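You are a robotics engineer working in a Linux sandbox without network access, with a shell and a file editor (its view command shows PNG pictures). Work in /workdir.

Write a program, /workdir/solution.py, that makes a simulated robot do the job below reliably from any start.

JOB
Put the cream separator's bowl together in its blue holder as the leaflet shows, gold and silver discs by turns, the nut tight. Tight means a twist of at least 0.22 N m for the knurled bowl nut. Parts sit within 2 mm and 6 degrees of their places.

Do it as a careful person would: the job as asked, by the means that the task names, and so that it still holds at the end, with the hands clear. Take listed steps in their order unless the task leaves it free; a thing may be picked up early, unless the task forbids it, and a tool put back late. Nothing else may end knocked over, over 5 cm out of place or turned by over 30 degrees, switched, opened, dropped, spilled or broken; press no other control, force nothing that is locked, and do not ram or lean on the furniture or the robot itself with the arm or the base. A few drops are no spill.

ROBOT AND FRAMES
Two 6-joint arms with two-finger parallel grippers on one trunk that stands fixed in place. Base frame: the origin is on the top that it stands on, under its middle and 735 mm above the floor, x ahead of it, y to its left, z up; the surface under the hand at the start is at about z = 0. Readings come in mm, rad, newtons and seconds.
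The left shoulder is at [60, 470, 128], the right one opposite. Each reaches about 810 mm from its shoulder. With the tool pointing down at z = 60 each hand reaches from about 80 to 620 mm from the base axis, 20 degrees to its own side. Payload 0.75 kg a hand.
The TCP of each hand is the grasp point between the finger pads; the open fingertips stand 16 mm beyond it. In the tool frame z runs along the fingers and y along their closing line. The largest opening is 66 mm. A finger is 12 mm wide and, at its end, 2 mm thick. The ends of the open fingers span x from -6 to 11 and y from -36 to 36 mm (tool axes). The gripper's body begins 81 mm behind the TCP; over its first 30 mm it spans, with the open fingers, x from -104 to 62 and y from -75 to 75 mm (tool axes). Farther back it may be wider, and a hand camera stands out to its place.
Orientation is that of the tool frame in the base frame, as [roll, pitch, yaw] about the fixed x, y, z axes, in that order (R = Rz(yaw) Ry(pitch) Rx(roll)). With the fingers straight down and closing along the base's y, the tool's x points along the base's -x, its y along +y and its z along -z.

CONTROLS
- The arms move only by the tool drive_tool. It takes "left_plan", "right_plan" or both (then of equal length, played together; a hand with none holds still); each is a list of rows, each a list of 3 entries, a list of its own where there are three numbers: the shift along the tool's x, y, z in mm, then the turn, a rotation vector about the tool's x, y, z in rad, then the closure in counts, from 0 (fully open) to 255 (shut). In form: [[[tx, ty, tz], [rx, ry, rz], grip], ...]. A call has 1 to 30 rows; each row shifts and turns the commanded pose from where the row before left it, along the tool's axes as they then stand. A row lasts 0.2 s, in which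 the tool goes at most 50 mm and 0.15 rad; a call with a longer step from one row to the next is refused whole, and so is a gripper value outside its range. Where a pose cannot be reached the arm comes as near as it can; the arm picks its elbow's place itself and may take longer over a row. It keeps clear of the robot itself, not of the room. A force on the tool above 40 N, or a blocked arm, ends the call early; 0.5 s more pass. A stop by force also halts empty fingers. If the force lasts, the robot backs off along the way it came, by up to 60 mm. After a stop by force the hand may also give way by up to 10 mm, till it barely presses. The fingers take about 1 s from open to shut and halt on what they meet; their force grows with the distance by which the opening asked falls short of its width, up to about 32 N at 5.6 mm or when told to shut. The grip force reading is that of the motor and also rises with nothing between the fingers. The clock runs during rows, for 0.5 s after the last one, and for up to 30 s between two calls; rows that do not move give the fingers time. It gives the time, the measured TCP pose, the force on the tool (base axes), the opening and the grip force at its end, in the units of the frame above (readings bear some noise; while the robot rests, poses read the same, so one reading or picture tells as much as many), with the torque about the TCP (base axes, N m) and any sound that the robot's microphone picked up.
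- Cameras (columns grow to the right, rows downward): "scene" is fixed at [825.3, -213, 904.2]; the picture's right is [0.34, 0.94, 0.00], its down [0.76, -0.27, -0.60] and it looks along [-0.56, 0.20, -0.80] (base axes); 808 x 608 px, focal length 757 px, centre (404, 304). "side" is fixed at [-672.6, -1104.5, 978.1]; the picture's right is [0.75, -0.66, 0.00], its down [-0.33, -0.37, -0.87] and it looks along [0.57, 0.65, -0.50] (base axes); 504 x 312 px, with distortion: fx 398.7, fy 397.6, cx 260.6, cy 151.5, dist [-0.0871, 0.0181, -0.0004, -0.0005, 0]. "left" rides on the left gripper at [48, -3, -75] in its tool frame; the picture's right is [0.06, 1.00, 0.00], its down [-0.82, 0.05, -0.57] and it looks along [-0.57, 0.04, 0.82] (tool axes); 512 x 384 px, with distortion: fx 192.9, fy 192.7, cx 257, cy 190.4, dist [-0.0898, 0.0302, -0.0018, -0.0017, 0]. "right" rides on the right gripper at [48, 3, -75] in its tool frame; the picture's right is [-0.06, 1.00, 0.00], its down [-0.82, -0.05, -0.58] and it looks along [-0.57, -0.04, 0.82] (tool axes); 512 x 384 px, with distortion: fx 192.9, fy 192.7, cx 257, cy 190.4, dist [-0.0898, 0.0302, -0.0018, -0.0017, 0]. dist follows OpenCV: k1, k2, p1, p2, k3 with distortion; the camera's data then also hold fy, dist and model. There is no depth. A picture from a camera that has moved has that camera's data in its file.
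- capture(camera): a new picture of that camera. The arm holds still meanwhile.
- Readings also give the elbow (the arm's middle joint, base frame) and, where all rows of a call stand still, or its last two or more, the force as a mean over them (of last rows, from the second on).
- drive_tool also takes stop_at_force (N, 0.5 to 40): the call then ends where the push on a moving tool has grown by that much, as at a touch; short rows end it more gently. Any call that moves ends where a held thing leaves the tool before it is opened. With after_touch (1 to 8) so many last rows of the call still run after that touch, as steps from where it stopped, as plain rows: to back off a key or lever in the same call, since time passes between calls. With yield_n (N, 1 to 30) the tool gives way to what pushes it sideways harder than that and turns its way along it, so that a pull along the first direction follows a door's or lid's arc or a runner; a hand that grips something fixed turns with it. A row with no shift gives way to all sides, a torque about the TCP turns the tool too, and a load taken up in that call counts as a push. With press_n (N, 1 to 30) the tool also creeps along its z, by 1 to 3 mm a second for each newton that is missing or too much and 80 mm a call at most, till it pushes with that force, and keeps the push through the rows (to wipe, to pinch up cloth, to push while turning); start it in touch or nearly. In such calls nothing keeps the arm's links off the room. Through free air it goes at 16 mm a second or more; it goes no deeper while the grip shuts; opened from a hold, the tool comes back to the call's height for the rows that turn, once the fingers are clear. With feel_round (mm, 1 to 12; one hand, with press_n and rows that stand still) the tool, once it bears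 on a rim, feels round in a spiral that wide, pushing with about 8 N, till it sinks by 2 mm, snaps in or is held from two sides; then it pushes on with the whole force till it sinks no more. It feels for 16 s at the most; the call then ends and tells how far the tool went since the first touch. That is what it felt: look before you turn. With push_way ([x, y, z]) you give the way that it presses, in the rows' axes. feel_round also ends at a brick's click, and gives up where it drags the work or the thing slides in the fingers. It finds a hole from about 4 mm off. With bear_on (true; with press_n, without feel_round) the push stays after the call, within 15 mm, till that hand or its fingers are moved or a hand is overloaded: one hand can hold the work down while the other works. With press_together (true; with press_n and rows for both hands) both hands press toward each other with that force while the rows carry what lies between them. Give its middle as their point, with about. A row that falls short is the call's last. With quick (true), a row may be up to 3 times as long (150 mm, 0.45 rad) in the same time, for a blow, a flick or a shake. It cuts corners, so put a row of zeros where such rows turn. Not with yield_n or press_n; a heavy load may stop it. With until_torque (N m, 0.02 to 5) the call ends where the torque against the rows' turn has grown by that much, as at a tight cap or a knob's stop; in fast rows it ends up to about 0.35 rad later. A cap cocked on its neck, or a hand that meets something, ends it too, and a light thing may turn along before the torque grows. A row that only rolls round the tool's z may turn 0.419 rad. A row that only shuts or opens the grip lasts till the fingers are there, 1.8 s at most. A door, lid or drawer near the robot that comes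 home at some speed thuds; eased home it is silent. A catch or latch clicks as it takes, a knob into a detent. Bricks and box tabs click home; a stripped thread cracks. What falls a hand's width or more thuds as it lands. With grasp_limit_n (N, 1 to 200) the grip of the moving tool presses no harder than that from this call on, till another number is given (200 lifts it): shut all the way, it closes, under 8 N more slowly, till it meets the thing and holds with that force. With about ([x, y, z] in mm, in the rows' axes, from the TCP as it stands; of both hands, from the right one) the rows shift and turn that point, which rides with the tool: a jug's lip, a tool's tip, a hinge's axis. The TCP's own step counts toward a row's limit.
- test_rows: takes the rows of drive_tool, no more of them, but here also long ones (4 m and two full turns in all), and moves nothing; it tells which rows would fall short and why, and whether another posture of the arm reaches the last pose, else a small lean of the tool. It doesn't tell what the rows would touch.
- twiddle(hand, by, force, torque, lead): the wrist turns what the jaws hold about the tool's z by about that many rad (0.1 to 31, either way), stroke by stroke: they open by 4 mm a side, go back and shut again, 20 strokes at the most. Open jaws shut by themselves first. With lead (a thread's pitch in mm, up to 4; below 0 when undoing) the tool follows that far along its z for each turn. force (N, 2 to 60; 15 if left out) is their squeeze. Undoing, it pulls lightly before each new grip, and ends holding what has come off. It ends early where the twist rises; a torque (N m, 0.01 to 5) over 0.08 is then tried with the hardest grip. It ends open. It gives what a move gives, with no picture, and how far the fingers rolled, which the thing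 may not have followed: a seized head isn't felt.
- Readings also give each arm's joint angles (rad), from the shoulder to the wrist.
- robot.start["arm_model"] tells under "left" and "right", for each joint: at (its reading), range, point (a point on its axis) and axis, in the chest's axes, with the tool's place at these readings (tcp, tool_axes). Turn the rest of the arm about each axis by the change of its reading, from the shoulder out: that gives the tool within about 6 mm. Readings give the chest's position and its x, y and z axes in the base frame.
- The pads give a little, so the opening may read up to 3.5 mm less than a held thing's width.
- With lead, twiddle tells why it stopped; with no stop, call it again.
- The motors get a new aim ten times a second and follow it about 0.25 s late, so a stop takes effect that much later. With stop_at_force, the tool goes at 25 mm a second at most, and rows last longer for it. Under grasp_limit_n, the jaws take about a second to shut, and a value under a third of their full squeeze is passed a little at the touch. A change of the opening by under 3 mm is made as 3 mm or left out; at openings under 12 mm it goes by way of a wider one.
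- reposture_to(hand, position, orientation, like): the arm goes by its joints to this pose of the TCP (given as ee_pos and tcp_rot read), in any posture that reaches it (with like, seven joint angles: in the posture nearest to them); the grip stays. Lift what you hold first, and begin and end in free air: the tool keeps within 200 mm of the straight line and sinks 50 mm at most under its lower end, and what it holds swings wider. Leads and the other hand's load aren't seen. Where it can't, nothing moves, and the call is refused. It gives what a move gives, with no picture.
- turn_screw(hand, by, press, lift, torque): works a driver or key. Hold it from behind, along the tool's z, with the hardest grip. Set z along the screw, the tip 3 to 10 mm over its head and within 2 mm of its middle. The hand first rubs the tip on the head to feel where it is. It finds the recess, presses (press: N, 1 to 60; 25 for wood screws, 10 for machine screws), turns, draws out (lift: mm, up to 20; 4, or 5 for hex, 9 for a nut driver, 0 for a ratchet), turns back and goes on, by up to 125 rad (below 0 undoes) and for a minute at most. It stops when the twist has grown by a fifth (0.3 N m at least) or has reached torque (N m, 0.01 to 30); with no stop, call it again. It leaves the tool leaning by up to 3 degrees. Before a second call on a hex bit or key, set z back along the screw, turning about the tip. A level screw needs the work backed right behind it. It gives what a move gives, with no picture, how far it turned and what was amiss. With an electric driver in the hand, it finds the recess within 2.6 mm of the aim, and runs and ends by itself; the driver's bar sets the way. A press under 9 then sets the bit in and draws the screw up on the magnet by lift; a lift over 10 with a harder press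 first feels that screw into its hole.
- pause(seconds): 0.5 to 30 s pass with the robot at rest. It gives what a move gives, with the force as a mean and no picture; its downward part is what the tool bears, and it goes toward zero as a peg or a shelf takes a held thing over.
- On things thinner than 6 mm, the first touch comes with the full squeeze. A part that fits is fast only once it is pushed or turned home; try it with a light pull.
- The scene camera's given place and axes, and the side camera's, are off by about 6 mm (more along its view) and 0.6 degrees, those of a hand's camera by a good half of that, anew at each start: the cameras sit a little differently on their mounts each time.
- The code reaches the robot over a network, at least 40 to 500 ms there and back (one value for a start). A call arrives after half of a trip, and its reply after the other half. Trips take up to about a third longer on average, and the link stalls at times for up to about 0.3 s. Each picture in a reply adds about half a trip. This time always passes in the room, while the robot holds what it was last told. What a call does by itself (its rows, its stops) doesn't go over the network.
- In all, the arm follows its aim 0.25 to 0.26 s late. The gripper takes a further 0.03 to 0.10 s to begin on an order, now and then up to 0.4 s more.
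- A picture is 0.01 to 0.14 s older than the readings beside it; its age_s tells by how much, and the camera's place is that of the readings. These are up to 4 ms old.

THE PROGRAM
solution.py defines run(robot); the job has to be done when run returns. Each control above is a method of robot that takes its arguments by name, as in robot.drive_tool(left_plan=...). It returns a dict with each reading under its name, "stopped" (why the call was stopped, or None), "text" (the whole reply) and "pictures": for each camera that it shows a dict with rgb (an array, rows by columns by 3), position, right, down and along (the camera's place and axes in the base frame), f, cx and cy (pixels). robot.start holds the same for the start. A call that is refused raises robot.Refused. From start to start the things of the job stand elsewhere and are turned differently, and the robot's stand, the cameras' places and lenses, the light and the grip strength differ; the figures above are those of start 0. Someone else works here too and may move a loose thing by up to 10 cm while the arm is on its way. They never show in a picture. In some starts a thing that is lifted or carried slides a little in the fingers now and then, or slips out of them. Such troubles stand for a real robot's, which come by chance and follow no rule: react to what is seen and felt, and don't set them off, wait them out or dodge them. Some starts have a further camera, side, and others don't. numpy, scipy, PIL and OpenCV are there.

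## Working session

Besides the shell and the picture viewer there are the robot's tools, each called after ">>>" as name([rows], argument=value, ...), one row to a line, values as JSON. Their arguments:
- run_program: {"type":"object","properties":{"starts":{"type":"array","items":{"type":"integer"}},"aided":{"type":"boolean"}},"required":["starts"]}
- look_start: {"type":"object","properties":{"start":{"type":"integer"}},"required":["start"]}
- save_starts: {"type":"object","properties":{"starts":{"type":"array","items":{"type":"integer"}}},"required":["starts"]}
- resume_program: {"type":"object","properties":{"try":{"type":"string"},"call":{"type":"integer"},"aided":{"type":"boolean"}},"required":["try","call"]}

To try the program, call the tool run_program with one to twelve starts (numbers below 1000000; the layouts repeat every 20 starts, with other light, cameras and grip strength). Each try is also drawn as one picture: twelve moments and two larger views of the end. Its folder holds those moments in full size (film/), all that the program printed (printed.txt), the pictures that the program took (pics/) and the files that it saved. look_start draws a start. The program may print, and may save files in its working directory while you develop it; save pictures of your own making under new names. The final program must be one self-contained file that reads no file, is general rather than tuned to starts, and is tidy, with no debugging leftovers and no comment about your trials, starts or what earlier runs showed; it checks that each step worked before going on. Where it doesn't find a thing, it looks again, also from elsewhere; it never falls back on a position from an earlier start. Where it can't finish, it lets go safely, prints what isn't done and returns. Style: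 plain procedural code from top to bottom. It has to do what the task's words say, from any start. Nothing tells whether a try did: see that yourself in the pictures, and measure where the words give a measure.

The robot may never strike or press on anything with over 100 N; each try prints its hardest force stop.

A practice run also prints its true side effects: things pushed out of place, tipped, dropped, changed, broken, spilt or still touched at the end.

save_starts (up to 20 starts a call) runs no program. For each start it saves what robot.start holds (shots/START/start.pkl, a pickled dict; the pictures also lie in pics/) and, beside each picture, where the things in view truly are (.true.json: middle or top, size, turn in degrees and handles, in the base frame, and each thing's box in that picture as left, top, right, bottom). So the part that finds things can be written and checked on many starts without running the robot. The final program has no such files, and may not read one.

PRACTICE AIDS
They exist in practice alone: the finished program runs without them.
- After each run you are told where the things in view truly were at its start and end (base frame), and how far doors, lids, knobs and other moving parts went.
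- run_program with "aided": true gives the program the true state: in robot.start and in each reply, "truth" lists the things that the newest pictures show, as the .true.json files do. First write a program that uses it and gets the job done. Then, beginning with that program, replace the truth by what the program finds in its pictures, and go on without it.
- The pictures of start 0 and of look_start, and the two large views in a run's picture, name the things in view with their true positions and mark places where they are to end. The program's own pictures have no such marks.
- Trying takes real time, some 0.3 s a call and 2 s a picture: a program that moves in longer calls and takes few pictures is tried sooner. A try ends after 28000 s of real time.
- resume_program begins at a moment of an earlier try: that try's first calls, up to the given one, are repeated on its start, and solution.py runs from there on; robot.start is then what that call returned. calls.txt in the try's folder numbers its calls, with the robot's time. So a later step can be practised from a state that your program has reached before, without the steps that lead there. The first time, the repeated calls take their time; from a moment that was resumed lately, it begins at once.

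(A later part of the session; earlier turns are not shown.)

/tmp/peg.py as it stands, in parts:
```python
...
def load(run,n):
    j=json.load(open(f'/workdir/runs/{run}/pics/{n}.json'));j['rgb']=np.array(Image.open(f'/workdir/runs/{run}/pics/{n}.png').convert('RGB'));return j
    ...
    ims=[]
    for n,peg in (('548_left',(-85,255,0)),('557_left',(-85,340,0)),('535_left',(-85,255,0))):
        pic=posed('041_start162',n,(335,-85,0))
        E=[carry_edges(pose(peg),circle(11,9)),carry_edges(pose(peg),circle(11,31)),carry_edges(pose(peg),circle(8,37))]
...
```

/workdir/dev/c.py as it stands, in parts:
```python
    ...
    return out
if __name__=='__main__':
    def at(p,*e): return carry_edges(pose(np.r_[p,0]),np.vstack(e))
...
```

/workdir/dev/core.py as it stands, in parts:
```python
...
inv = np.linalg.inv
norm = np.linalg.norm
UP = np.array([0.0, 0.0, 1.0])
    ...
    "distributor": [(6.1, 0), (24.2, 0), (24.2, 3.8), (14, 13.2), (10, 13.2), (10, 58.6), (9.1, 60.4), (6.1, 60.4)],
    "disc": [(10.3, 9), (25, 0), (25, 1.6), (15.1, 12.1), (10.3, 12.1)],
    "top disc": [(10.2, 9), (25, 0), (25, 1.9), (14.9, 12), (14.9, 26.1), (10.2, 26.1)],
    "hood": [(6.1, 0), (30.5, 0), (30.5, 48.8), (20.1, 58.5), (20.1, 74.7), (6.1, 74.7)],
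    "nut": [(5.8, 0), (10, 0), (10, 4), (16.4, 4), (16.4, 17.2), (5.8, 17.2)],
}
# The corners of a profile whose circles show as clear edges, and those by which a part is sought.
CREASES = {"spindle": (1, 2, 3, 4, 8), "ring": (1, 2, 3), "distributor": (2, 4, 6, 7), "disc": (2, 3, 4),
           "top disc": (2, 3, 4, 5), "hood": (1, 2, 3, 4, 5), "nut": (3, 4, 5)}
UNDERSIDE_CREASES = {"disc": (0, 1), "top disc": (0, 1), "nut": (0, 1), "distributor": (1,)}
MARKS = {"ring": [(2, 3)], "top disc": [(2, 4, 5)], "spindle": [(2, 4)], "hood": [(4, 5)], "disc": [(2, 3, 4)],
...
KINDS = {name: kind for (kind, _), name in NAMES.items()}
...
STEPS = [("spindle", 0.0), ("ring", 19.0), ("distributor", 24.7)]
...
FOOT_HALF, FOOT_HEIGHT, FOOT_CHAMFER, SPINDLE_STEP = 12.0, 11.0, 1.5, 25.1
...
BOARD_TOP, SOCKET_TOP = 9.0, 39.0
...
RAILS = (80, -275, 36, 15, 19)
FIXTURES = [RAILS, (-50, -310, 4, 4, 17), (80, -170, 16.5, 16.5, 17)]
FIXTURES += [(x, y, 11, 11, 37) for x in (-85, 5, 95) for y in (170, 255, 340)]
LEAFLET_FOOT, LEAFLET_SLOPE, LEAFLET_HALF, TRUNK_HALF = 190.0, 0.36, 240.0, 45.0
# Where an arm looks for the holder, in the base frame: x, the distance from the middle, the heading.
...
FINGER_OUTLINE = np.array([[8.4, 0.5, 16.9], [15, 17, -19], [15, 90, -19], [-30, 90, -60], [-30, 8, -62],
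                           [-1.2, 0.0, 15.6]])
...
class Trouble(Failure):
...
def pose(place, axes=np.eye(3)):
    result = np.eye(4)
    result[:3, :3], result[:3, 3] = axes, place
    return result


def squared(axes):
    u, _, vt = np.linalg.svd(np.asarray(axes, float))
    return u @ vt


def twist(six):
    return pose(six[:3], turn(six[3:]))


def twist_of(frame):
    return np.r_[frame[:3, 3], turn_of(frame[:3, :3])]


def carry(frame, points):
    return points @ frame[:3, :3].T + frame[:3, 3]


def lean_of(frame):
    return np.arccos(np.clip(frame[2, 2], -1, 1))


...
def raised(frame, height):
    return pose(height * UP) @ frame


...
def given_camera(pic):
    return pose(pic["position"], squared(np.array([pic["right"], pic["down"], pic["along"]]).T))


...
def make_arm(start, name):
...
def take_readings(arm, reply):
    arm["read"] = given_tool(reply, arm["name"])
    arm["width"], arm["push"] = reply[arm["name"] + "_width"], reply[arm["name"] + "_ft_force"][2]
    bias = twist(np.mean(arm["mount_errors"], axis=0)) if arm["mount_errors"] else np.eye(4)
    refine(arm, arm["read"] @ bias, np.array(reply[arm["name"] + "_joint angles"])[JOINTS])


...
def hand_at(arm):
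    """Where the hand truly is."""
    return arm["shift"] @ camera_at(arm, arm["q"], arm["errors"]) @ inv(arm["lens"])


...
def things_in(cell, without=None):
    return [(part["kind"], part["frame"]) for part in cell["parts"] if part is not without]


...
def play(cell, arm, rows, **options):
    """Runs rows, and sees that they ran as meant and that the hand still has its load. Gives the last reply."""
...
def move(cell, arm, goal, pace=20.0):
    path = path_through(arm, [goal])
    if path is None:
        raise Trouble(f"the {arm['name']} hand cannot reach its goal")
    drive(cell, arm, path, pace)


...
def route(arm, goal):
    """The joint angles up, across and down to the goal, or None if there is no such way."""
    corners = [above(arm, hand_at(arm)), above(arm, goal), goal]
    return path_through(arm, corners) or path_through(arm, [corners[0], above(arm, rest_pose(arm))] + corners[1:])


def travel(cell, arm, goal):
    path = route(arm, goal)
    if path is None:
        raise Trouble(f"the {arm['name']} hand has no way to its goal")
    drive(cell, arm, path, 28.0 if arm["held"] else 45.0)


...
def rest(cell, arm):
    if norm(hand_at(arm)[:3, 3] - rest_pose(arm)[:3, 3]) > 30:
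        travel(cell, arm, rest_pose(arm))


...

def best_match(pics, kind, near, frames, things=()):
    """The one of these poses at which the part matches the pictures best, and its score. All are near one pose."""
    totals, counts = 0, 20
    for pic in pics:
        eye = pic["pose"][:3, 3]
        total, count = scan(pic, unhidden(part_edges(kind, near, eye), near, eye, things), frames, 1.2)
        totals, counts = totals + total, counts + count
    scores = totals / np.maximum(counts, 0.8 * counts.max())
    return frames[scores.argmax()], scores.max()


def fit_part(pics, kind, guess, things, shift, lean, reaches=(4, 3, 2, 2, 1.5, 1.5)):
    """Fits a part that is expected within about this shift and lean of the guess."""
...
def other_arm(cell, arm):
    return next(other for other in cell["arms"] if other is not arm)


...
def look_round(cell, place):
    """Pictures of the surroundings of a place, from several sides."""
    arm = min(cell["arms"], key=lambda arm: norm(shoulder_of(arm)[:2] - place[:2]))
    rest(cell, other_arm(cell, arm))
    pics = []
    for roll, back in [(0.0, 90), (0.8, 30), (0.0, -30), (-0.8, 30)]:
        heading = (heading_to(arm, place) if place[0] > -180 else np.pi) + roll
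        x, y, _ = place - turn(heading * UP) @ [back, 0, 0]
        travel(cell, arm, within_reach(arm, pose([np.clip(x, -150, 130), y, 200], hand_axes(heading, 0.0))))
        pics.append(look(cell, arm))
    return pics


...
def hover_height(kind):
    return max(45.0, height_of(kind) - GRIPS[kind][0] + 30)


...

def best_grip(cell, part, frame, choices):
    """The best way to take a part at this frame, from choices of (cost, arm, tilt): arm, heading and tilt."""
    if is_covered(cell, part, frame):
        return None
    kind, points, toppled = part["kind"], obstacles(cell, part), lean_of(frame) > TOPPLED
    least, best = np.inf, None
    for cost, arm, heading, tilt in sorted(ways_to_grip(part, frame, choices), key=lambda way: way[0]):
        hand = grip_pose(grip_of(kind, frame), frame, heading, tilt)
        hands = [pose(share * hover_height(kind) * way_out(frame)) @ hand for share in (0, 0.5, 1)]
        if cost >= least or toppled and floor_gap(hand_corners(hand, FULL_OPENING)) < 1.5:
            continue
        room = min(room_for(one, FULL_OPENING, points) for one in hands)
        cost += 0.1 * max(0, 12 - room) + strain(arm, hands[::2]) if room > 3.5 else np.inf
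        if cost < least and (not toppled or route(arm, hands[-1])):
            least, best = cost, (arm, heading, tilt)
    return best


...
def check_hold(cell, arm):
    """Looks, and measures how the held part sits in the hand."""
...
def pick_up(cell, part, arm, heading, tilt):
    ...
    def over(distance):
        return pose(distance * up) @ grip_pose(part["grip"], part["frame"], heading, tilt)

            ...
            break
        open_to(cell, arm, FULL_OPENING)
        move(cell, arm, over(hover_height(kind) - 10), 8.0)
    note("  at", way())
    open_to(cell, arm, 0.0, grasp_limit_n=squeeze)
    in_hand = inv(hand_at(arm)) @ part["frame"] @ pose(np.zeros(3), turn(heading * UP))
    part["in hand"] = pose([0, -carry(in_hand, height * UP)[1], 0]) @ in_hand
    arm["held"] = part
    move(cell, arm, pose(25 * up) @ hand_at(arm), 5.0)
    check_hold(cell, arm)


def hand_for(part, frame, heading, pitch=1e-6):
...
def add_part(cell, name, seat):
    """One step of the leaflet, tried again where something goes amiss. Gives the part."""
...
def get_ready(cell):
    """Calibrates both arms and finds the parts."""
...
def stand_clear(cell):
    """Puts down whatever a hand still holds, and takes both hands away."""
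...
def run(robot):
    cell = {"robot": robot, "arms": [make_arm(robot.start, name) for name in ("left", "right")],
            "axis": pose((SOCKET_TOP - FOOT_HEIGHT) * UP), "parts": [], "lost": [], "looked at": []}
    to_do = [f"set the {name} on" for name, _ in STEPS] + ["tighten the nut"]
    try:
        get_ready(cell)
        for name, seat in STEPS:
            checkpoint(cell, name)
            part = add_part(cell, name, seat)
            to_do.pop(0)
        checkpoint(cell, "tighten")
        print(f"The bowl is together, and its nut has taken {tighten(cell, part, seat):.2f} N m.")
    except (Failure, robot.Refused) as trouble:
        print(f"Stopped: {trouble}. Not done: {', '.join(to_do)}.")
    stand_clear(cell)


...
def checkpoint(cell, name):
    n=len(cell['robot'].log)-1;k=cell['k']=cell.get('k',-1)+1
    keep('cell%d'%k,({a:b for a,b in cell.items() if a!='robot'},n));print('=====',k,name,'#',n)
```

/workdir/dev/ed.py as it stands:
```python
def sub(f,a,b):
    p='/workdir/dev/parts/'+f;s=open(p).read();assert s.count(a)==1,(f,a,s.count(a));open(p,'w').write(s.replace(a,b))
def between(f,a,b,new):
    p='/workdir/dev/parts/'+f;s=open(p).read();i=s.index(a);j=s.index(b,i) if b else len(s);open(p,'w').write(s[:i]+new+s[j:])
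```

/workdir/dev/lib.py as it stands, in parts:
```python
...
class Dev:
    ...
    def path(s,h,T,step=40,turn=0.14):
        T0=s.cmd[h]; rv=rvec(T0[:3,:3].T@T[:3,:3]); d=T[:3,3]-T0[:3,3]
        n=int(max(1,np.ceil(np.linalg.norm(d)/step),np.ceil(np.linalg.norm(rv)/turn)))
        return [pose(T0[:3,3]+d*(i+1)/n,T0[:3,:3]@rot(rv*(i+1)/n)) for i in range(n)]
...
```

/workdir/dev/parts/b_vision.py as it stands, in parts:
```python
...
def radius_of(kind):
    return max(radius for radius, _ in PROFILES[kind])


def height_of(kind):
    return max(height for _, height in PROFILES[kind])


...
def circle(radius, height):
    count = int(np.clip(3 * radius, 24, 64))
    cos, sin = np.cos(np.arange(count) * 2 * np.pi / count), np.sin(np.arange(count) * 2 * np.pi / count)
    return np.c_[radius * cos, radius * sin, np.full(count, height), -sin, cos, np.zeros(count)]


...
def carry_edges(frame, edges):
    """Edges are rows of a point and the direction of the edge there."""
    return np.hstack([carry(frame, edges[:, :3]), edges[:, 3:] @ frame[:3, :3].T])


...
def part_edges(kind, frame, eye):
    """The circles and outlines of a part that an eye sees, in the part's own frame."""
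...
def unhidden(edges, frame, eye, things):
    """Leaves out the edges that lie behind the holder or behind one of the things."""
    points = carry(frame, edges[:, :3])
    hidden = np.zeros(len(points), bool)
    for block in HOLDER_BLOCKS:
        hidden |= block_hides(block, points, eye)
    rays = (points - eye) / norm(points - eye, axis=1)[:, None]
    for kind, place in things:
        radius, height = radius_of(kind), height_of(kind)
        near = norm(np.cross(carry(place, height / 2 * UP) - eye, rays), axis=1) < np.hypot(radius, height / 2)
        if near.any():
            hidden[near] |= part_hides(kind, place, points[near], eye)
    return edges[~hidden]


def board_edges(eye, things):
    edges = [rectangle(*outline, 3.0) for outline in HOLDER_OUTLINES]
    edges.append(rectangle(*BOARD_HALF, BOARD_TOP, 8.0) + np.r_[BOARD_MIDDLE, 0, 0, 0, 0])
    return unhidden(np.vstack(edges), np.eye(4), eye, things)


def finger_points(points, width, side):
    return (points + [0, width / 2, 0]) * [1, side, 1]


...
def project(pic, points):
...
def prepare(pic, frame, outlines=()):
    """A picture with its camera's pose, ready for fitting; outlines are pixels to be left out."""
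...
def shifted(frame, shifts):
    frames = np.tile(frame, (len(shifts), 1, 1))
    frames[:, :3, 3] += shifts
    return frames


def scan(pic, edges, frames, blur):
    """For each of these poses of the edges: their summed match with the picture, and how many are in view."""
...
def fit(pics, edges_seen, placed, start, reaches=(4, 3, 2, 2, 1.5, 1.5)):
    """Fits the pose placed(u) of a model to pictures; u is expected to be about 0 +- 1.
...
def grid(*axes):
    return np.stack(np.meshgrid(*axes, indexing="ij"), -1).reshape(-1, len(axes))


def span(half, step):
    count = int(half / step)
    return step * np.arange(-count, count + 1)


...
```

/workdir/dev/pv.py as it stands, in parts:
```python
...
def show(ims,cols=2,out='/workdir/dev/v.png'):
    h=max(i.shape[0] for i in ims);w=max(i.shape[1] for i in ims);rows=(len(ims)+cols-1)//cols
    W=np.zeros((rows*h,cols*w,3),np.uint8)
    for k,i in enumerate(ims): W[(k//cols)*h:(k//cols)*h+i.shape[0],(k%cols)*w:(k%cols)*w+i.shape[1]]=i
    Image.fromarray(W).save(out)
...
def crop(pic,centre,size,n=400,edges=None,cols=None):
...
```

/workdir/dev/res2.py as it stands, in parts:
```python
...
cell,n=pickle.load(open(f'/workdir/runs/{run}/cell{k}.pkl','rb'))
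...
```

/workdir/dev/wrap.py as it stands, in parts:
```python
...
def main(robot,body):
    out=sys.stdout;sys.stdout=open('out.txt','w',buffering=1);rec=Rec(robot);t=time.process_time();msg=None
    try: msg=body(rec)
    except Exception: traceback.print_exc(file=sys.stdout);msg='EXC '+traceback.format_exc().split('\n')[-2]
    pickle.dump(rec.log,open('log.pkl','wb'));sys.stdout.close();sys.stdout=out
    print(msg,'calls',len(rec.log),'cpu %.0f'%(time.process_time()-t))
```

View /workdir/dev/v.png

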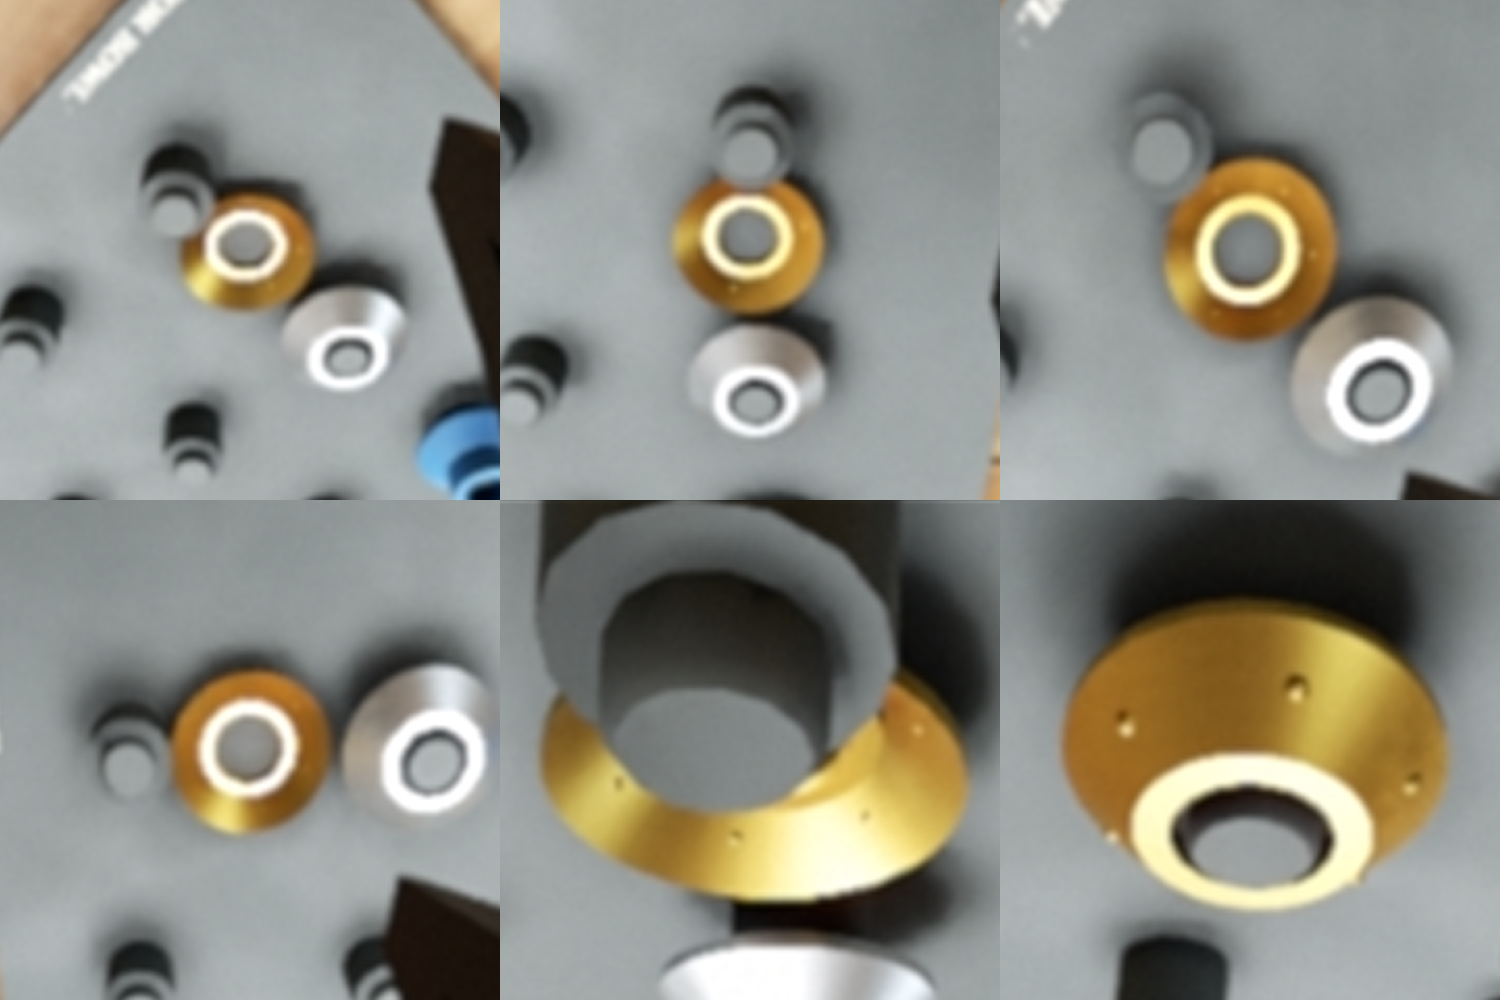

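```bash
cd /workdir; grep -h "DROP" runs/03*/out.txt runs/040*/out.txt | cut -c1-200; cat > /tmp/peg2.py <<'E'
import sys,json; sys.path.insert(0,'/workdir/dev');sys.path.insert(0,'/tmp')
from pv import *
from peg import load
import pickle
def posed(run,n,H):
    j=load(run,n);g=pose(-np.array(H))@given_camera(j)
    mount=pose([48,-3,-75],squared(np.array([[.06,1,0],[-.82,.05,-.57],[-.57,.04,.82]]).T))
    outl=[project(j,carry(inv(mount),finger_points(FINGER_OUTLINE+[0,-3,3],66,s))) for s in(-1,1)]
    pic=prepare(j,g,outl)
    edges=board_edges(g[:3,3],[]);sp=np.array([15,15,10,.06,.06,.06]);rng=np.random.default_rng(0)
    def placed(u): return g@inv(twist(u*sp))@inv(g)
    tries=[]
    for u in rng.normal(size=(200,6))*[0,0,.5,.7,.7,.7]:
        shifts=grid(span(45,3),span(45,3),[0.])
        t,c=scan(pic,edges[::4],shifted(placed(u),shifts),2.0);s=t/(c+20)
        moved=pose(shifts[s.argmax()])@placed(u)
        tries.append((s.max(),twist_of(inv(g)@inv(moved)@g)/sp))
    r=max((fit([pic],lambda f,e:edges,placed,u,(8,6,4,3,2,2,1.5,1.5)) for _,u in sorted(tries,key=lambda t:-t[0])[:6]),key=lambda r:r[2])
    print(n,r[2],r[3]);pic['pose']=g@twist(r[0]*sp);pic['maps']={};return pic
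P=[posed('041_start162',n,(335,-85,0)) for n in('548_left','550_left','553_left','555_left','535_left')]
pickle.dump(P,open('/tmp/P.pkl','wb'))
E
python3 /tmp/peg2.py
```

```text
DROP spindle [ 60. -17. 127.] -> [(['parts', 'board'], [10, 0, 20], 0), (['bowl', 'holder'], [0, 0, 24], 0)]
DROP spindle [ 105. -201.   94.] -> [(['bowl', 'spindle'], [102, -200, 64], 0), (['sealing', 'ring'], [80, -275, 22], 0)]
DROP ring [  70. -288.   93.] -> [(['sealing', 'ring'], [66, -282, 20], 18), (['milk', 'distributor'], [-18, -224, 39], 0)]
DROP spindle [ 111. -153.  147.] -> [(['bowl', 'spindle'], [110, -140, 64], 0), (['sealing', 'ring'], [80, -275, 22], 0)]
DROP distributor [ 165. -352.   77.] -> [(['milk', 'distributor'], [239, -273, 17], 104), (['bowl', 'nut'], [-47, -426, 18], 0)]
DROP spindle [  32. -225.   96.] -> [(['bowl', 'spindle'], [29, -238, 64], 0), (['sealing', 'ring'], [80, -275, 22], 0)]
DROP distributor [-120.  -21.  126.] -> [(['milk', 'distributor'], [-105, -4, 39], 0), (['sealing', 'ring'], [-1, -1, 50], 0)]
DROP gold disc [ 68. 185. 114.] -> [(['pipped', 'disc'], [75, 178, 30], 40), (['plain', 'disc'], [5, 170, 32], 0)]
DROP silver disc [-106.    2.  101.] -> [(['plain', 'disc'], [-106, 5, 15], 0), (['sealing', 'ring'], [-1, 0, 50], 0)]
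DROP gold disc [ 21. 235. 106.] -> [(['pipped', 'disc'], [14, 243, 31], 44), (['pipped', 'disc'], [95, 255, 32], 0)]
DROP gold disc [-61. 332.  99.] -> [(['pipped', 'disc'], [-66, 335, 30], 39), (['plain', 'disc'], [5, 340, 32], 0)]
DROP top disc [133. 358. 105.] -> [(['top', 'disc'], [133, 359, 22], 0), (['bowl', 'leaflet'], [287, 24, 133], 0)]
DROP nut [-158.  -29.   90.] -> [(['bowl', 'nut'], [-149, -29, 13], 31), (['sealing', 'ring'], [-1, -1, 50], 0)]
DROP spindle [  12. -110.  127.] -> [(['bowl', 'spindle'], [15, -113, 64], 0), (['parts', 'board'], [10, 0, 20], 0)]
DROP gold disc [ 60. 153. 111.] -> [(['pipped', 'disc'], [57, 149, 15], 0), (['plain', 'disc'], [5, 170, 32], 0)]
DROP silver disc [ 34. 186.  95.] -> [(['plain', 'disc'], [35, 184, 27], 30), (['pipped', 'disc'], [5, 255, 32], 0)]
DROP silver disc [-94. 183.  94.] -> [(['plain', 'disc'], [-88, 180, 31], 48), (['plain', 'disc'], [-85, 255, 32], 0)]
DROP gold disc [133. 258. 110.] -> [(['pipped', 'disc'], [207, 244, 6], 0), (['top', 'disc'], [95, 340, 39], 0)]
DROP silver disc [-81. 241.  96.] -> [(['plain', 'disc'], [-90, 246, 31], 47), (['plain', 'disc'], [5, 340, 32], 0)]
DROP ring [ 104. -273.  118.] -> [(['sealing', 'ring'], [78, -346, 12], 180), (['bowl', 'nut'], [-34, -275, 18], 0)]
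DROP gold disc [ 27. 279. 101.] -> [(['pipped', 'disc'], [55, 314, 15], 180), (['plain', 'disc'], [5, 340, 32], 0)]
DROP spindle [145. -30.  85.] -> [(['bowl', 'spindle'], [190, -30, 55], 38), (['parts', 'board'], [10, 0, 20], 0)]
DROP distributor [ 194. -427.   72.] -> [(['milk', 'distributor'], [297, -417, 17], 104), (['bowl', 'nut'], [-66, -268, 18], 0)]
DROP spindle [   8. -153.   90.] -> [(['bowl', 'spindle'], [10, -138, 64], 0), (['sealing', 'ring'], [80, -275, 22], 0)]
DROP distributor [ 134. -366.   85.] -> [(['milk', 'distributor'], [128, -376, 39], 0), (['bowl', 'nut'], [-50, -310, 18], 0)]
DROP hood [-185. -151.   82.] -> [(['bowl', 'hood'], [-228, -247, 31], 90), (['bowl', 'nut'], [-50, -310, 18], 0)]
DROP spindle [ 111. -149.   70.] -> [(['bowl', 'spindle'], [110, -153, 64], 0), (['sealing', 'ring'], [80, -275, 22], 0)]
DROP ring [  96. -262.   94.] -> [(['sealing', 'ring'], [93, -266, 20], 17), (['bowl', 'hood'], [-50, -235, 46], 0)]
DROP distributor [ -38. -374.   82.] -> [(['milk', 'distributor'], [-34, -383, 39], 0), (['bowl', 'nut'], [-50, -310, 18], 0)]
DROP gold disc [ 78. 180.  99.] -> [(['pipped', 'disc'], [78, 174, 29], 40), (['plain', 'disc'], [5, 170, 32], 0)]
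DROP nut [-101.  -46.   63.] -> [(['bowl', 'nut'], [-103, -41, 18], 0), (['pipped', 'disc'], [-1, -1, 91], 0)]
DROP top disc [ 75. 351.  98.] -> [(['top', 'disc'], [77, 349, 35], 43), (['parts', 'board'], [10, 0, 20], 0)]
DROP hood [ -88. -188.   87.] -> [(['bowl', 'hood'], [-93, -183, 46], 0), (['bowl', 'nut'], [-75, -327, 18], 0)]
DROP spindle [  62. -140.   78.] -> [(['bowl', 'spindle'], [42, -137, 63], 26), (['sealing', 'ring'], [80, -275, 22], 0)]
548_left 0.6734366 404
550_left 0.859375 128
553_left 0.80332845 341
555_left 0.70195174 651
535_left 0.49718705 509
```

```bash
cd /workdir; cat > /tmp/peg3.py <<'E'
import sys,json; sys.path.insert(0,'/workdir/dev');sys.path.insert(0,'/tmp')
from pv import *
import pickle
P=pickle.load(open('/tmp/P.pkl','rb'))
use=[P[0],P[2],P[3]]
# per-picture shift from the silver disc on its peg
def best_circle(pics,c,rs,zs,sh=3):
    out=[]
    for r in rs:
        for z in zs:
            e=circle(r,z);fr=shifted(pose(c),grid(span(sh,.5),span(sh,.5),[0.]))
            s=sum(np.divide(*scan(p,e,fr,.5)) for p in pics)/len(pics);out.append((round(float(s.max()),2),r,z,fr[s.argmax()][:2,3].round(1).tolist()))
    return sorted(out,reverse=True)[:3]
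for p in use: print(fit_part([p],'disc',pose([5,340,26]),[],3,.001)[0][:3,3])
print('rim',best_circle(use,[-48,338,0],[25],np.arange(16,26,1.)))
print('flat',best_circle(use,[-48,338,0],np.arange(13,17,.4),np.arange(8,17,1.)))
print('bore',best_circle(use,[-48,338,0],np.arange(9,12,.4),np.arange(8,17,1.)))
for peg in((-85,255,0),(5,255,0),(-85,170,0),(-85,340,0)):
    print('sh',best_circle(use,peg,np.arange(10,14,.5),np.arange(28,40,1.),1.5)[:2])
    print('pin',best_circle(use,peg,np.arange(6,10,.5),np.arange(36,50,1.),1.5)[:2])
E
python3 /tmp/peg3.py 2>&1 | sed 's/np.float64//g'
```

```text
/tmp/peg3.py:12: RuntimeWarning: invalid value encountered in divide
  s=sum(np.divide(*scan(p,e,fr,.5)) for p in pics)/len(pics);out.append((round(float(s.max()),2),r,z,fr[s.argmax()][:2,3].round(1).tolist()))
[  4.69 337.68  27.14]
[  4.31 340.17  27.71]
[  4.48 341.43  25.15]
rim [(0.92, 25, (25.0), [-48.5, 335.5]), (0.91, 25, (24.0), [-48.0, 335.5]), (0.9, 25, (23.0), [-48.5, 335.5])]
flat [(0.99, (15.800000000000002), (16.0), [-47.5, 337.0]), (0.98, (16.200000000000003), (16.0), [-47.5, 337.5]), (0.98, (16.200000000000003), (15.0), [-47.0, 337.0])]
bore [(0.99, (10.600000000000001), (16.0), [-47.5, 336.5]), (0.98, (11.400000000000002), (16.0), [-48.0, 337.5]), (0.98, (11.000000000000002), (16.0), [-47.5, 337.0])]
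sh [(0.46, (13.5), (28.0), [-86.0, 256.5]), (0.42, (13.0), (28.0), [-86.0, 256.5])]
pin [(0.52, (6.0), (49.0), [-85.0, 256.5]), (0.52, (6.0), (48.0), [-85.5, 256.5])]
sh [(0.52, (11.0), (31.0), [5.0, 256.5]), (0.52, (10.5), (32.0), [6.5, 256.5])]
pin [(nan, (6.0), (36.0), [3.5, 255.0]), (nan, (6.0), (37.0), [3.5, 254.5])]
sh [(nan, (10.0), (28.0), [-86.5, 168.5]), (nan, (10.0), (29.0), [-86.5, 168.5])]
pin [(nan, (6.0), (36.0), [-86.5, 168.5]), (nan, (6.0), (37.0), [-86.5, 168.5])]
sh [(0.57, (12.0), (39.0), [-86.0, 340.0]), (0.56, (12.5), (38.0), [-86.5, 340.0])]
pin [(0.84, (6.0), (47.0), [-85.0, 339.0]), (0.83, (6.0), (49.0), [-85.5, 339.5])]
```

```bash
cd /workdir; grep -l "15\], 180" runs/0*/out.txt; f=$(grep -l "15\], 180" runs/0*/out.txt | head -1); grep -n -A28 "15\], 180" $f | grep -v "   \. " | cut -c1-200; ls $(dirname $f); for r in runs/03* runs/040*; do echo $r $(ls $r/pics | wc -l) $(ls $r | grep -c stock); done
```

```text
runs/028_start122/out.txt
runs/028_start125/out.txt
runs/028_start129/out.txt
runs/028_start135/out.txt
runs/028_start136/out.txt
runs/028_start137/out.txt
runs/030_start118/out.txt
128:DROP gold disc low [ -1.  17. 167.] -> [('pipped', [-2, 97, 15], 180)]
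129-===== 6 silver disc # 206
130-pick silver disc right 1.178 0.24 [-85.11 169.92  26.16] 0.0
137-  at [ 0.1  -0.7   3.12]
138-  shake [-0.7  0.3 -4.1] [ 5.57 -8.83 -1.12] 48.6
139-hold silver disc 0.9309165 [-2.08 -0.33  0.37  0.03  0.13 -0.01] 47.7
140-  shake [0.3 0.5 0.3] [-5.57 -1.64 -5.26] 65.6
141-DROP silver disc low [-80. 153.  81.] -> [('plain', [-69, 163, 30], 40)]
142-===== 7 gold disc # 223
143-pick gold disc left -0.982 0.48 [ 95.3  255.07  25.47] 0.0
148-  at [ 2.98 -2.68  0.53]
149-  shake [-0.6  0.5 -1.6] [ -4.56   9.26 -20.08] 49.3
150-hold gold disc 0.637 [-8.1  -0.1   4.69 -0.02  0.43  0.01] 49.0
151-#236 heard: thud
152-  shake [ 0.3  -0.7   0.51] [ 3.42 10.   -7.  ] 65.9
153-DROP gold disc high [ 52. 144. 163.] -> [('pipped', [48, 150, 15], 0)]
154-===== 8 silver disc # 238
155-pick silver disc right 1.374 0.56 [-84.82 255.06  25.53] 0.0
calls.txt
cell0.pkl
cell1.pkl
cell10.pkl
cell11.pkl
cell12.pkl
cell13.pkl
cell14.pkl
cell2.pkl
cell3.pkl
cell4.pkl
cell5.pkl
cell6.pkl
cell7.pkl
cell8.pkl
cell9.pkl
film.png
log.pkl
out.txt
printed.txt
solution.py
runs/030_start103 0 9
runs/030_start107 0 9
runs/030_start111 0 9
runs/030_start114 0 19
runs/030_start116 0 19
runs/030_start118 0 26
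runs/031_start118 0 0
runs/032_start118 0 0
runs/033_start101 0 0
runs/033_start102 0 0
runs/033_start104 0 0
runs/033_start108 0 0
runs/033_start110 0 0
runs/033_start112 0 0
runs/034_start101 152 9
runs/034_start102 260 18
runs/034_start104 368 11
runs/034_start108 370 6
runs/034_start110 336 4
runs/034_start112 160 9
runs/035_start104 88 0
runs/036_start104 96 0
runs/037_start102 38 0
runs/038_start112 96 0
runs/039_start104 82 0
runs/040_start112 38 0ls: cannot access 'runs/030_start103/pics': No such file or directory
ls: cannot access 'runs/030_start107/pics': No such file or directory
ls: cannot access 'runs/030_start111/pics': No such file or directory
ls: cannot access 'runs/030_start114/pics': No such file or directory
ls: cannot access 'runs/030_start116/pics': No such file or directory
ls: cannot access 'runs/030_start118/pics': No such file or directory
ls: cannot access 'runs/031_start118/pics': No such file or directory
ls: cannot access 'runs/032_start118/pics': No such file or directory
ls: cannot access 'runs/033_start101/pics': No such file or directory
ls: cannot access 'runs/033_start102/pics': No such file or directory
ls: cannot access 'runs/033_start104/pics': No such file or directory
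ls: cannot access 'runs/033_start108/pics': No such file or directory
ls: cannot access 'runs/033_start110/pics': No such file or directory
ls: cannot access 'runs/033_start112/pics': No such file or directory
```

```bash
cd /workdir; for f in $(grep -l "15\], 180" runs/03[4-9]*/out.txt runs/040*/out.txt); do echo $f; grep -A40 "15\], 180" $f | grep -v "   \. \|shake" | cut -c1-170 | head -20; done; grep -H "top', 'disc'\], .*\], 1[0-9][0-9])" runs/03*/out.txt | cut -c1-220
```

```text
(no output)
```

```bash
cd /workdir; grep -H "55, 314, 15" runs/*/out.txt | cut -c1-120; grep -H "top', 'disc'\], \[[^]]*\], 1[0-9][0-9])\|top disc.*180" runs/*/out.txt | cut -c1-200 | head; grep -n "DROP\|STOCK\|=====" runs/034_start108/out.txt | cut -c1-200 | head -30
```

```text
runs/030_start118/out.txt:DROP gold disc [ 27. 279. 101.] -> [(['pipped', 'disc'], [55, 314, 15], 180), (['plain', 'disc
runs/028_start122/out.txt:DROP top disc high [ 89. 326. 147.] -> [('necked', [53, 287, 22], 180)]
2:===== 0 spindle # 42
17:DROP spindle [ 111. -149.   70.] -> [(['bowl', 'spindle'], [110, -153, 64], 0), (['sealing', 'ring'], [80, -275, 22], 0)]
21:STOCK 1 spindle [ 104. -189.  106.] [('spindle', [110.0, -152.0, 64.0], 0, 0.77)]
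55:===== 1 ring # 121
66:DROP ring [  96. -262.   94.] -> [(['sealing', 'ring'], [93, -266, 20], 17), (['bowl', 'hood'], [-50, -235, 46], 0)]
70:STOCK 2 ring [  97. -261.   96.] [('ring', [94.0, -266.0, 20.0], 16, 0.89)]
73:STOCK 3 ring [  94. -266.   20.] [('ring', [124.0, -216.0, 12.0], 0, 0.89)]
120:===== 2 distributor # 206
129:DROP distributor [ -38. -374.   82.] -> [(['milk', 'distributor'], [-34, -383, 39], 0), (['bowl', 'nut'], [-50, -310, 18], 0)]
133:STOCK 4 distributor [ -16. -379.  102.] [('distributor', [-34.0, -383.0, 40.0], 0, 0.76)]
177:===== 3 gold disc # 280
203:DROP gold disc [ 78. 180.  99.] -> [(['pipped', 'disc'], [78, 174, 29], 40), (['plain', 'disc'], [5, 170, 32], 0)]
207:STOCK 5 disc [ 79. 181. 105.] [('gold disc', [78.0, 174.0, 30.0], 40, 0.97)]
253:===== 4 silver disc # 372
297:===== 5 gold disc # 419
337:===== 6 silver disc # 461
378:===== 7 gold disc # 505
424:===== 8 silver disc # 554
468:===== 9 gold disc # 601
506:===== 10 silver disc # 642
546:===== 11 top disc # 684
582:===== 12 hood # 724
619:===== 13 nut # 765
648:DROP nut [-101.  -46.   63.] -> [(['bowl', 'nut'], [-103, -41, 18], 0), (['pipped', 'disc'], [-1, -1, 91], 0)]
652:STOCK 6 nut [-103.  -42.   71.] [('nut', [-103.0, -41.0, 17.0], 0, 0.83)]
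680:===== 14 tighten # 854
```

```bash
cd /workdir; grep -A3 "55, 314, 15" runs/030_start118/out.txt | grep STOCK | cut -c1-150; cat > /tmp/peg4.py <<'E'
import sys,json,glob; sys.path.insert(0,'/workdir/dev')
from pv import *
import pickle
def loadstock(f):
    pics,kind,things,near,T=pickle.load(open(f,'rb'))
    return [dict(prepare(p,p['pose']),clear=p['clear']) for p in pics],kind,things,near,T
def best_circle(pics,c,rs,zs,sh=3):
    out=[]
    for r in rs:
        for z in zs:
            e=circle(r,z);fr=shifted(pose(c),grid(span(sh,.5),span(sh,.5),[0.]))
            t,n=np.sum([scan(p,e,fr,.5) for p in pics],0);s=t/(n+5);out.append((round(float(s.max()),2),round(float(r),1),float(z),fr[s.argmax()][:2,3].round(1).tolist()))
    return sorted(out,reverse=True)[:3]
if __name__=='__main__':
  for f in glob.glob('/workdir/runs/030_start118/stock*.pkl'):
    pics,kind,things,near,T=pickle.load(open(f,'rb'))
    if kind=='disc' and norm(near[:2]-[40,295])<50 and any(t['tilt']==180 and 'disc' in t['name'] for t in T):
        print(f);pics,kind,things,near,T=loadstock(f);c=[55,314,0]
        print('rim',best_circle(pics,c,[24.5,25,25.5],np.arange(16,26,.5),2))
        print('flat',best_circle(pics,c,np.arange(13,17,.4),np.arange(8,17,.5),2))
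        print('bore',best_circle(pics,c,np.arange(9,12,.4),np.arange(8,17,.5),2))
        ims=[]
        for peg in((5,255,0),(-85,255,0),(95,255,0)):
            print('sh',best_circle(pics,peg,np.arange(10,14,.5),np.arange(28,42,1.),1)[:2])
            print('pin',best_circle(pics,peg,np.arange(6,10,.5),np.arange(36,50,1.),1)[:2])
        for p in pics: ims.append(crop(p,[5,255,25],30,400,[carry_edges(pose([5,255,0]),circle(*a)) for a in((12,9),(12,36),(7.5,44))]))
        for p in pics: ims.append(crop(p,[55,314,15],35,400,[carry_edges(pose(c),circle(*a)) for a in((25,21),(15.3,11),(10.3,11))]))
        show(ims,4);break
E
python3 /tmp/peg4.py
```

```text
/workdir/runs/030_start118/stock4.pkl
rim [(0.98, 25.5, 24.5, [54.5, 313.5]), (0.98, 25.5, 24.0, [54.5, 313.5]), (0.98, 25.5, 23.5, [54.5, 313.5])]
flat [(0.97, 16.6, 12.0, [55.0, 313.5]), (0.97, 16.6, 11.5, [55.0, 314.0]), (0.97, 16.6, 11.0, [55.5, 314.0])]
bore [(0.96, 11.0, 16.5, [55.0, 314.5]), (0.96, 11.0, 16.0, [55.0, 314.5]), (0.96, 11.0, 15.5, [55.0, 314.0])]
sh [(0.44, 11.0, 30.0, [5.0, 256.0]), (0.42, 11.0, 31.0, [5.0, 256.0])]
pin [(0.76, 6.5, 41.0, [5.0, 254.0]), (0.76, 6.5, 40.0, [5.0, 254.0])]
sh [(0.9, 11.0, 39.0, [-85.0, 255.5]), (0.9, 11.0, 38.0, [-85.0, 255.0])]
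pin [(0.85, 9.5, 40.0, [-85.0, 255.5]), (0.84, 9.5, 42.0, [-85.0, 256.0])]
sh [(0.38, 11.5, 32.0, [96.0, 256.0]), (0.38, 11.5, 31.0, [96.0, 256.0])]
pin [(0.58, 6.0, 43.0, [94.5, 254.5]), (0.58, 6.0, 42.0, [95.0, 254.0])]
```

View /workdir/dev/v.png

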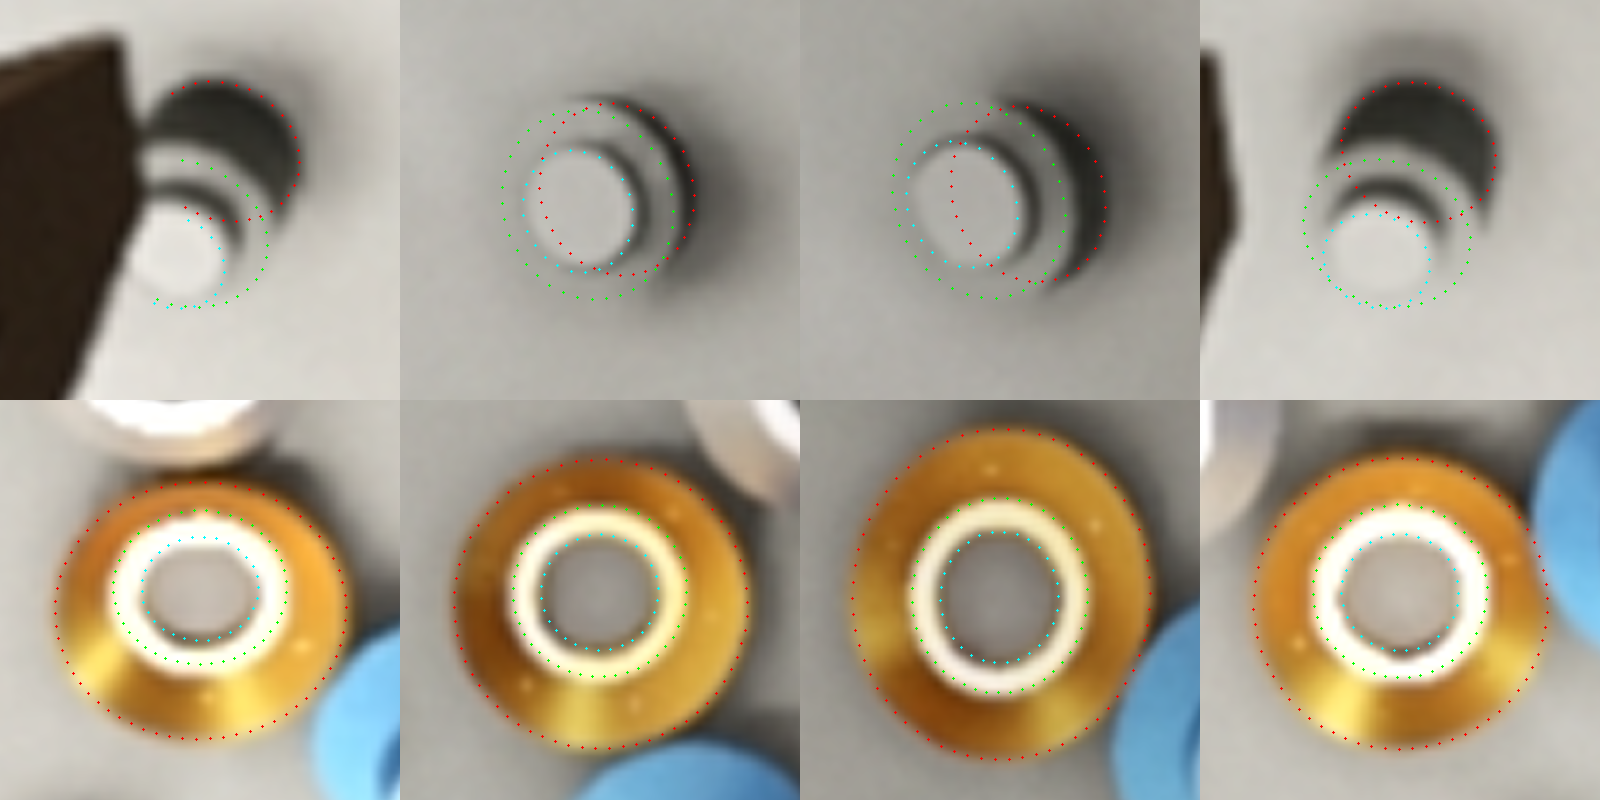

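```bash
cd /workdir; cat > /tmp/e.py <<'E'
import sys; sys.path.insert(0,'/workdir/dev')
from ed import *
sub('a_head.py','''    "disc": [(10.3, 9), (25, 0), (25, 1.6), (15.1, 12.1), (10.3, 12.1)],''','''    "disc": [(15.7, 7.6), (25, 0), (25, 1.6), (15.1, 12.1), (10.3, 12.1), (10.3, 7.6)],''')
sub('a_head.py','''(16.4, 17.2), (5.8, 17.2)],
}''','''(16.4, 17.2), (5.8, 17.2)],
    "peg": [(0, 9), (12, 9), (12, 33), (7.5, 33), (7.5, 42), (0, 42)],
}''')
sub('a_head.py','UNDERSIDE_CREASES = {"disc": (0, 1),','UNDERSIDE_CREASES = {"disc": (0, 1, 5),')
sub('a_head.py','''FIXTURES = [RAILS, (-50, -310, 4, 4, 17), (80, -170, 16.5, 16.5, 17)]
FIXTURES += [(x, y, 11, 11, 37) for x in (-85, 5, 95) for y in (170, 255, 340)]
''','''PEGS = [(x, y) for x in (-85, 5, 95) for y in (170, 255, 340)]
FIXTURES = [RAILS, (-50, -310, 4, 4, 17), (80, -170, 16.5, 16.5, 17)] + [(x, y, 11, 11, 42) for x, y in PEGS]
''')
sub('b_vision.py','''    """Leaves out the edges that lie behind the holder or behind one of the things."""''','''    """Leaves out the edges that lie behind the holder, a peg or one of the things."""''')
sub('b_vision.py','''    for kind, place in things:
        radius, height = radius_of(kind), height_of(kind)
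''','''    for kind, place in things + [("peg", pose([x, y, 0])) for x, y in PEGS]:
        radius, height = radius_of(kind), height_of(kind)
''')
sub('e_find.py','''def best_match(pics, kind, near, frames, things=()):''','''def best_match(pics, kind, near, frames, things=None):''')
sub('e_find.py','''        total, count = scan(pic, unhidden(part_edges(kind, near, eye), near, eye, things), frames, 1.2)
''','''        edges = part_edges(kind, near, eye)
        total, count = scan(pic, edges if things is None else unhidden(edges, near, eye, things), frames, 1.2)
''')
sub('f_grip.py','''def best_grip(cell, part, frame, choices):''','''def doubt_about(cell, part, frame, arm, hands):
    """A cost for how much of a part is hidden on the way to a grip, and for how often that grip has failed."""
    hidden = 0.0
    for hand in hands[1:]:
        eye = carry(hand, arm["lens"][:3, 3])
        edges = part_edges(part["kind"], frame, eye)
        hidden = max(hidden, 1 - len(unhidden(edges, frame, eye, things_in(cell, part))) / len(edges))
    failures = sum(norm(twist_of(inv(hands[0]) @ other) * [1, 1, 1, 30, 30, 30]) < 12 for other in cell["failed grips"])
    return 3 * max(0, hidden - 0.15) + 0.5 * failures if hidden < 0.35 and failures < 2 else np.inf


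def best_grip(cell, part, frame, choices):''')
sub('f_grip.py','''        if cost < least and (not toppled or route(arm, hands[-1])):''','''        cost += doubt_about(cell, part, frame, arm, hands) if cost < least else 0.0
        if cost < least and (not toppled or route(arm, hands[-1])):''')
sub('f_grip.py','''    rest(cell, other_arm(cell, arm))
    travel(cell, arm, over(hover_height(kind)))
''','''    cell["failed grips"].append(over(0))
    rest(cell, other_arm(cell, arm))
    travel(cell, arm, over(hover_height(kind)))
''')
sub('f_grip.py','''    move(cell, arm, pose(25 * up) @ hand_at(arm), 5.0)
    check_hold(cell, arm)
''','''    move(cell, arm, pose(25 * up) @ hand_at(arm), 5.0)
    check_hold(cell, arm)
    cell["failed grips"].pop()
''')
sub('g_fit.py','''            "axis": pose((SOCKET_TOP - FOOT_HEIGHT) * UP), "parts": [], "lost": [], "looked at": []}''','''            "axis": pose((SOCKET_TOP - FOOT_HEIGHT) * UP),
            "parts": [], "lost": [], "looked at": [], "failed grips": []}''')
E
python3 /tmp/e.py; sh dev/build.sh; grep -n "unhidden(" dev/core.py; cat dev/res2.py; sed -n 485,497p runs/041_start162/calls.txt
```

```text
362:def unhidden(edges, frame, eye, things):
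380:    return unhidden(np.vstack(edges), np.eye(4), eye, things)
949:        total, count = scan(pic, edges if things is None else unhidden(edges, near, eye, things), frames, 1.2)
964:        return unhidden(part_edges(kind, frame, eye), frame, eye, things)
978:        for points in (carry(frame, unhidden(face, frame, eye, things + [(kind, frame)])[:, :3]), board):
1312:        hidden = max(hidden, 1 - len(unhidden(edges, frame, eye, things_in(cell, part))) / len(edges))
"""python3 dev/res2.py RUN K X Y [END]: resumes RUN just after the injected drop of step K, the part lost near X, Y"""
import sys,pickle
run,k,x,y=sys.argv[1],int(sys.argv[2]),float(sys.argv[3]),float(sys.argv[4]);end=int(sys.argv[5]) if len(sys.argv)>5 else k+1
sys.path.insert(0,'/workdir/dev')
cell,n=pickle.load(open(f'/workdir/runs/{run}/cell{k}.pkl','rb'))
L=pickle.load(open(f'/workdir/runs/{run}/log.pkl','rb'))
n=next(i for i in range(n,len(L)) if L[i][1].get('camera')=='scene')-1
open('/workdir/solution.py','w').write(f'''import sys; sys.path.insert(0,'/workdir/dev')
import wrap,pickle
from core import *
def body(robot):
    cell,n=pickle.load(open('/workdir/runs/{run}/cell{k}.pkl','rb'));cell['robot']=robot;cell['k']={k}-1;cell['n0']={n}
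    for arm in cell['arms']:
        take_readings(arm,robot.start);arm['lag']=np.zeros(6)
        if arm['width']<50: arm['grip']=255;open_to(cell,arm,66.)
    part=min(loose_parts(cell,STEPS[{k}][0]),key=lambda p:norm(p['frame'][:2,3]));part['frame']=pose([{x},{y},30.]);forget(cell,part,'')
    for p in loose_parts(cell,part['name']): p['name']='x '+p['name']
    import core
    missing=core.missing_names
    core.missing_names=lambda cell,kind:[part['name']] if not loose_parts(cell,part['name']) else []
    try:
        for name,seat in STEPS[{k}:{end}]:
            checkpoint(cell,name);add_part(cell,name,seat)
    except Failure as t: print('Stopped',t)
    core.missing_names=missing
    stand_clear(cell)
def run(robot): wrap.main(robot,body)
''')
print(run,n)
485 873.0 s drive_tool
486 874.5 s drive_tool
487 876.2 s drive_tool
488 877.8 s drive_tool
489 879.3 s drive_tool
490 880.6 s drive_tool
491 883.3 s drive_tool
492 886.9 s drive_tool
493 889.7 s drive_tool
494 892.0 s pause
495 894.8 s drive_tool
496 898.1 s drive_tool
497 898.5 s capture
```

>>> save_starts(starts=[162])

```text
shots/162: start.pkl, pics/000_scene.true.json, pics/000_right.true.json, pics/000_left.true.json, pics/000_side.true.json
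```

```bash
cd /workdir; cp solution.py dev/solution_041.py; cat > dev/res3.py <<'E'
"""python3 dev/res3.py START K [END]: solution.py that takes over a try of that start with K steps done, calibrating anew"""
import sys
start,k=sys.argv[1],int(sys.argv[2]);end=int(sys.argv[3]) if len(sys.argv)>3 else k+1
open('/workdir/solution.py','w').write(f'''import sys; sys.path.insert(0,'/workdir/dev')
import wrap,pickle,core
from core import *
def body(robot):
    now=robot.start;robot.start=pickle.load(open('/workdir/shots/{start}/start.pkl','rb'))
    cell={{"robot":robot,"arms":[make_arm(robot.start,n) for n in("left","right")],"axis":pose(28*UP),"parts":[],"lost":[],"looked at":[],"failed grips":[],"k":{k}-1}}
    for name,seat in STEPS[:{k}]: cell['parts'].append(dict(name=name,kind=KINDS[name],frame=raised(cell['axis'],seat),seated=True,support=1.))
    for arm in cell['arms']:
        take_readings(arm,now);arm['grip']=0
        play(cell,arm,[[[0,0,-15],[0,0,0],0]]*4)
    study=core.study_holder;core.study_holder=lambda c,a,l:study(c,a,max(l,30))
    try:
        get_ready(cell);core.study_holder=study
        print([(p['name'],p['frame'][:3,3].round().tolist(),round(float(lean_of(p['frame'])),2)) for p in cell['parts'] if not p['seated']])
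        for name,seat in STEPS[{k}:{end}]:
            checkpoint(cell,name);add_part(cell,name,seat)
    except Failure as t: print('Stopped',t)
    core.study_holder=study
    stand_clear(cell)
def run(robot): wrap.main(robot,body)
''')
E
python3 dev/res3.py 162 9 11
```

```text
(no output)
```

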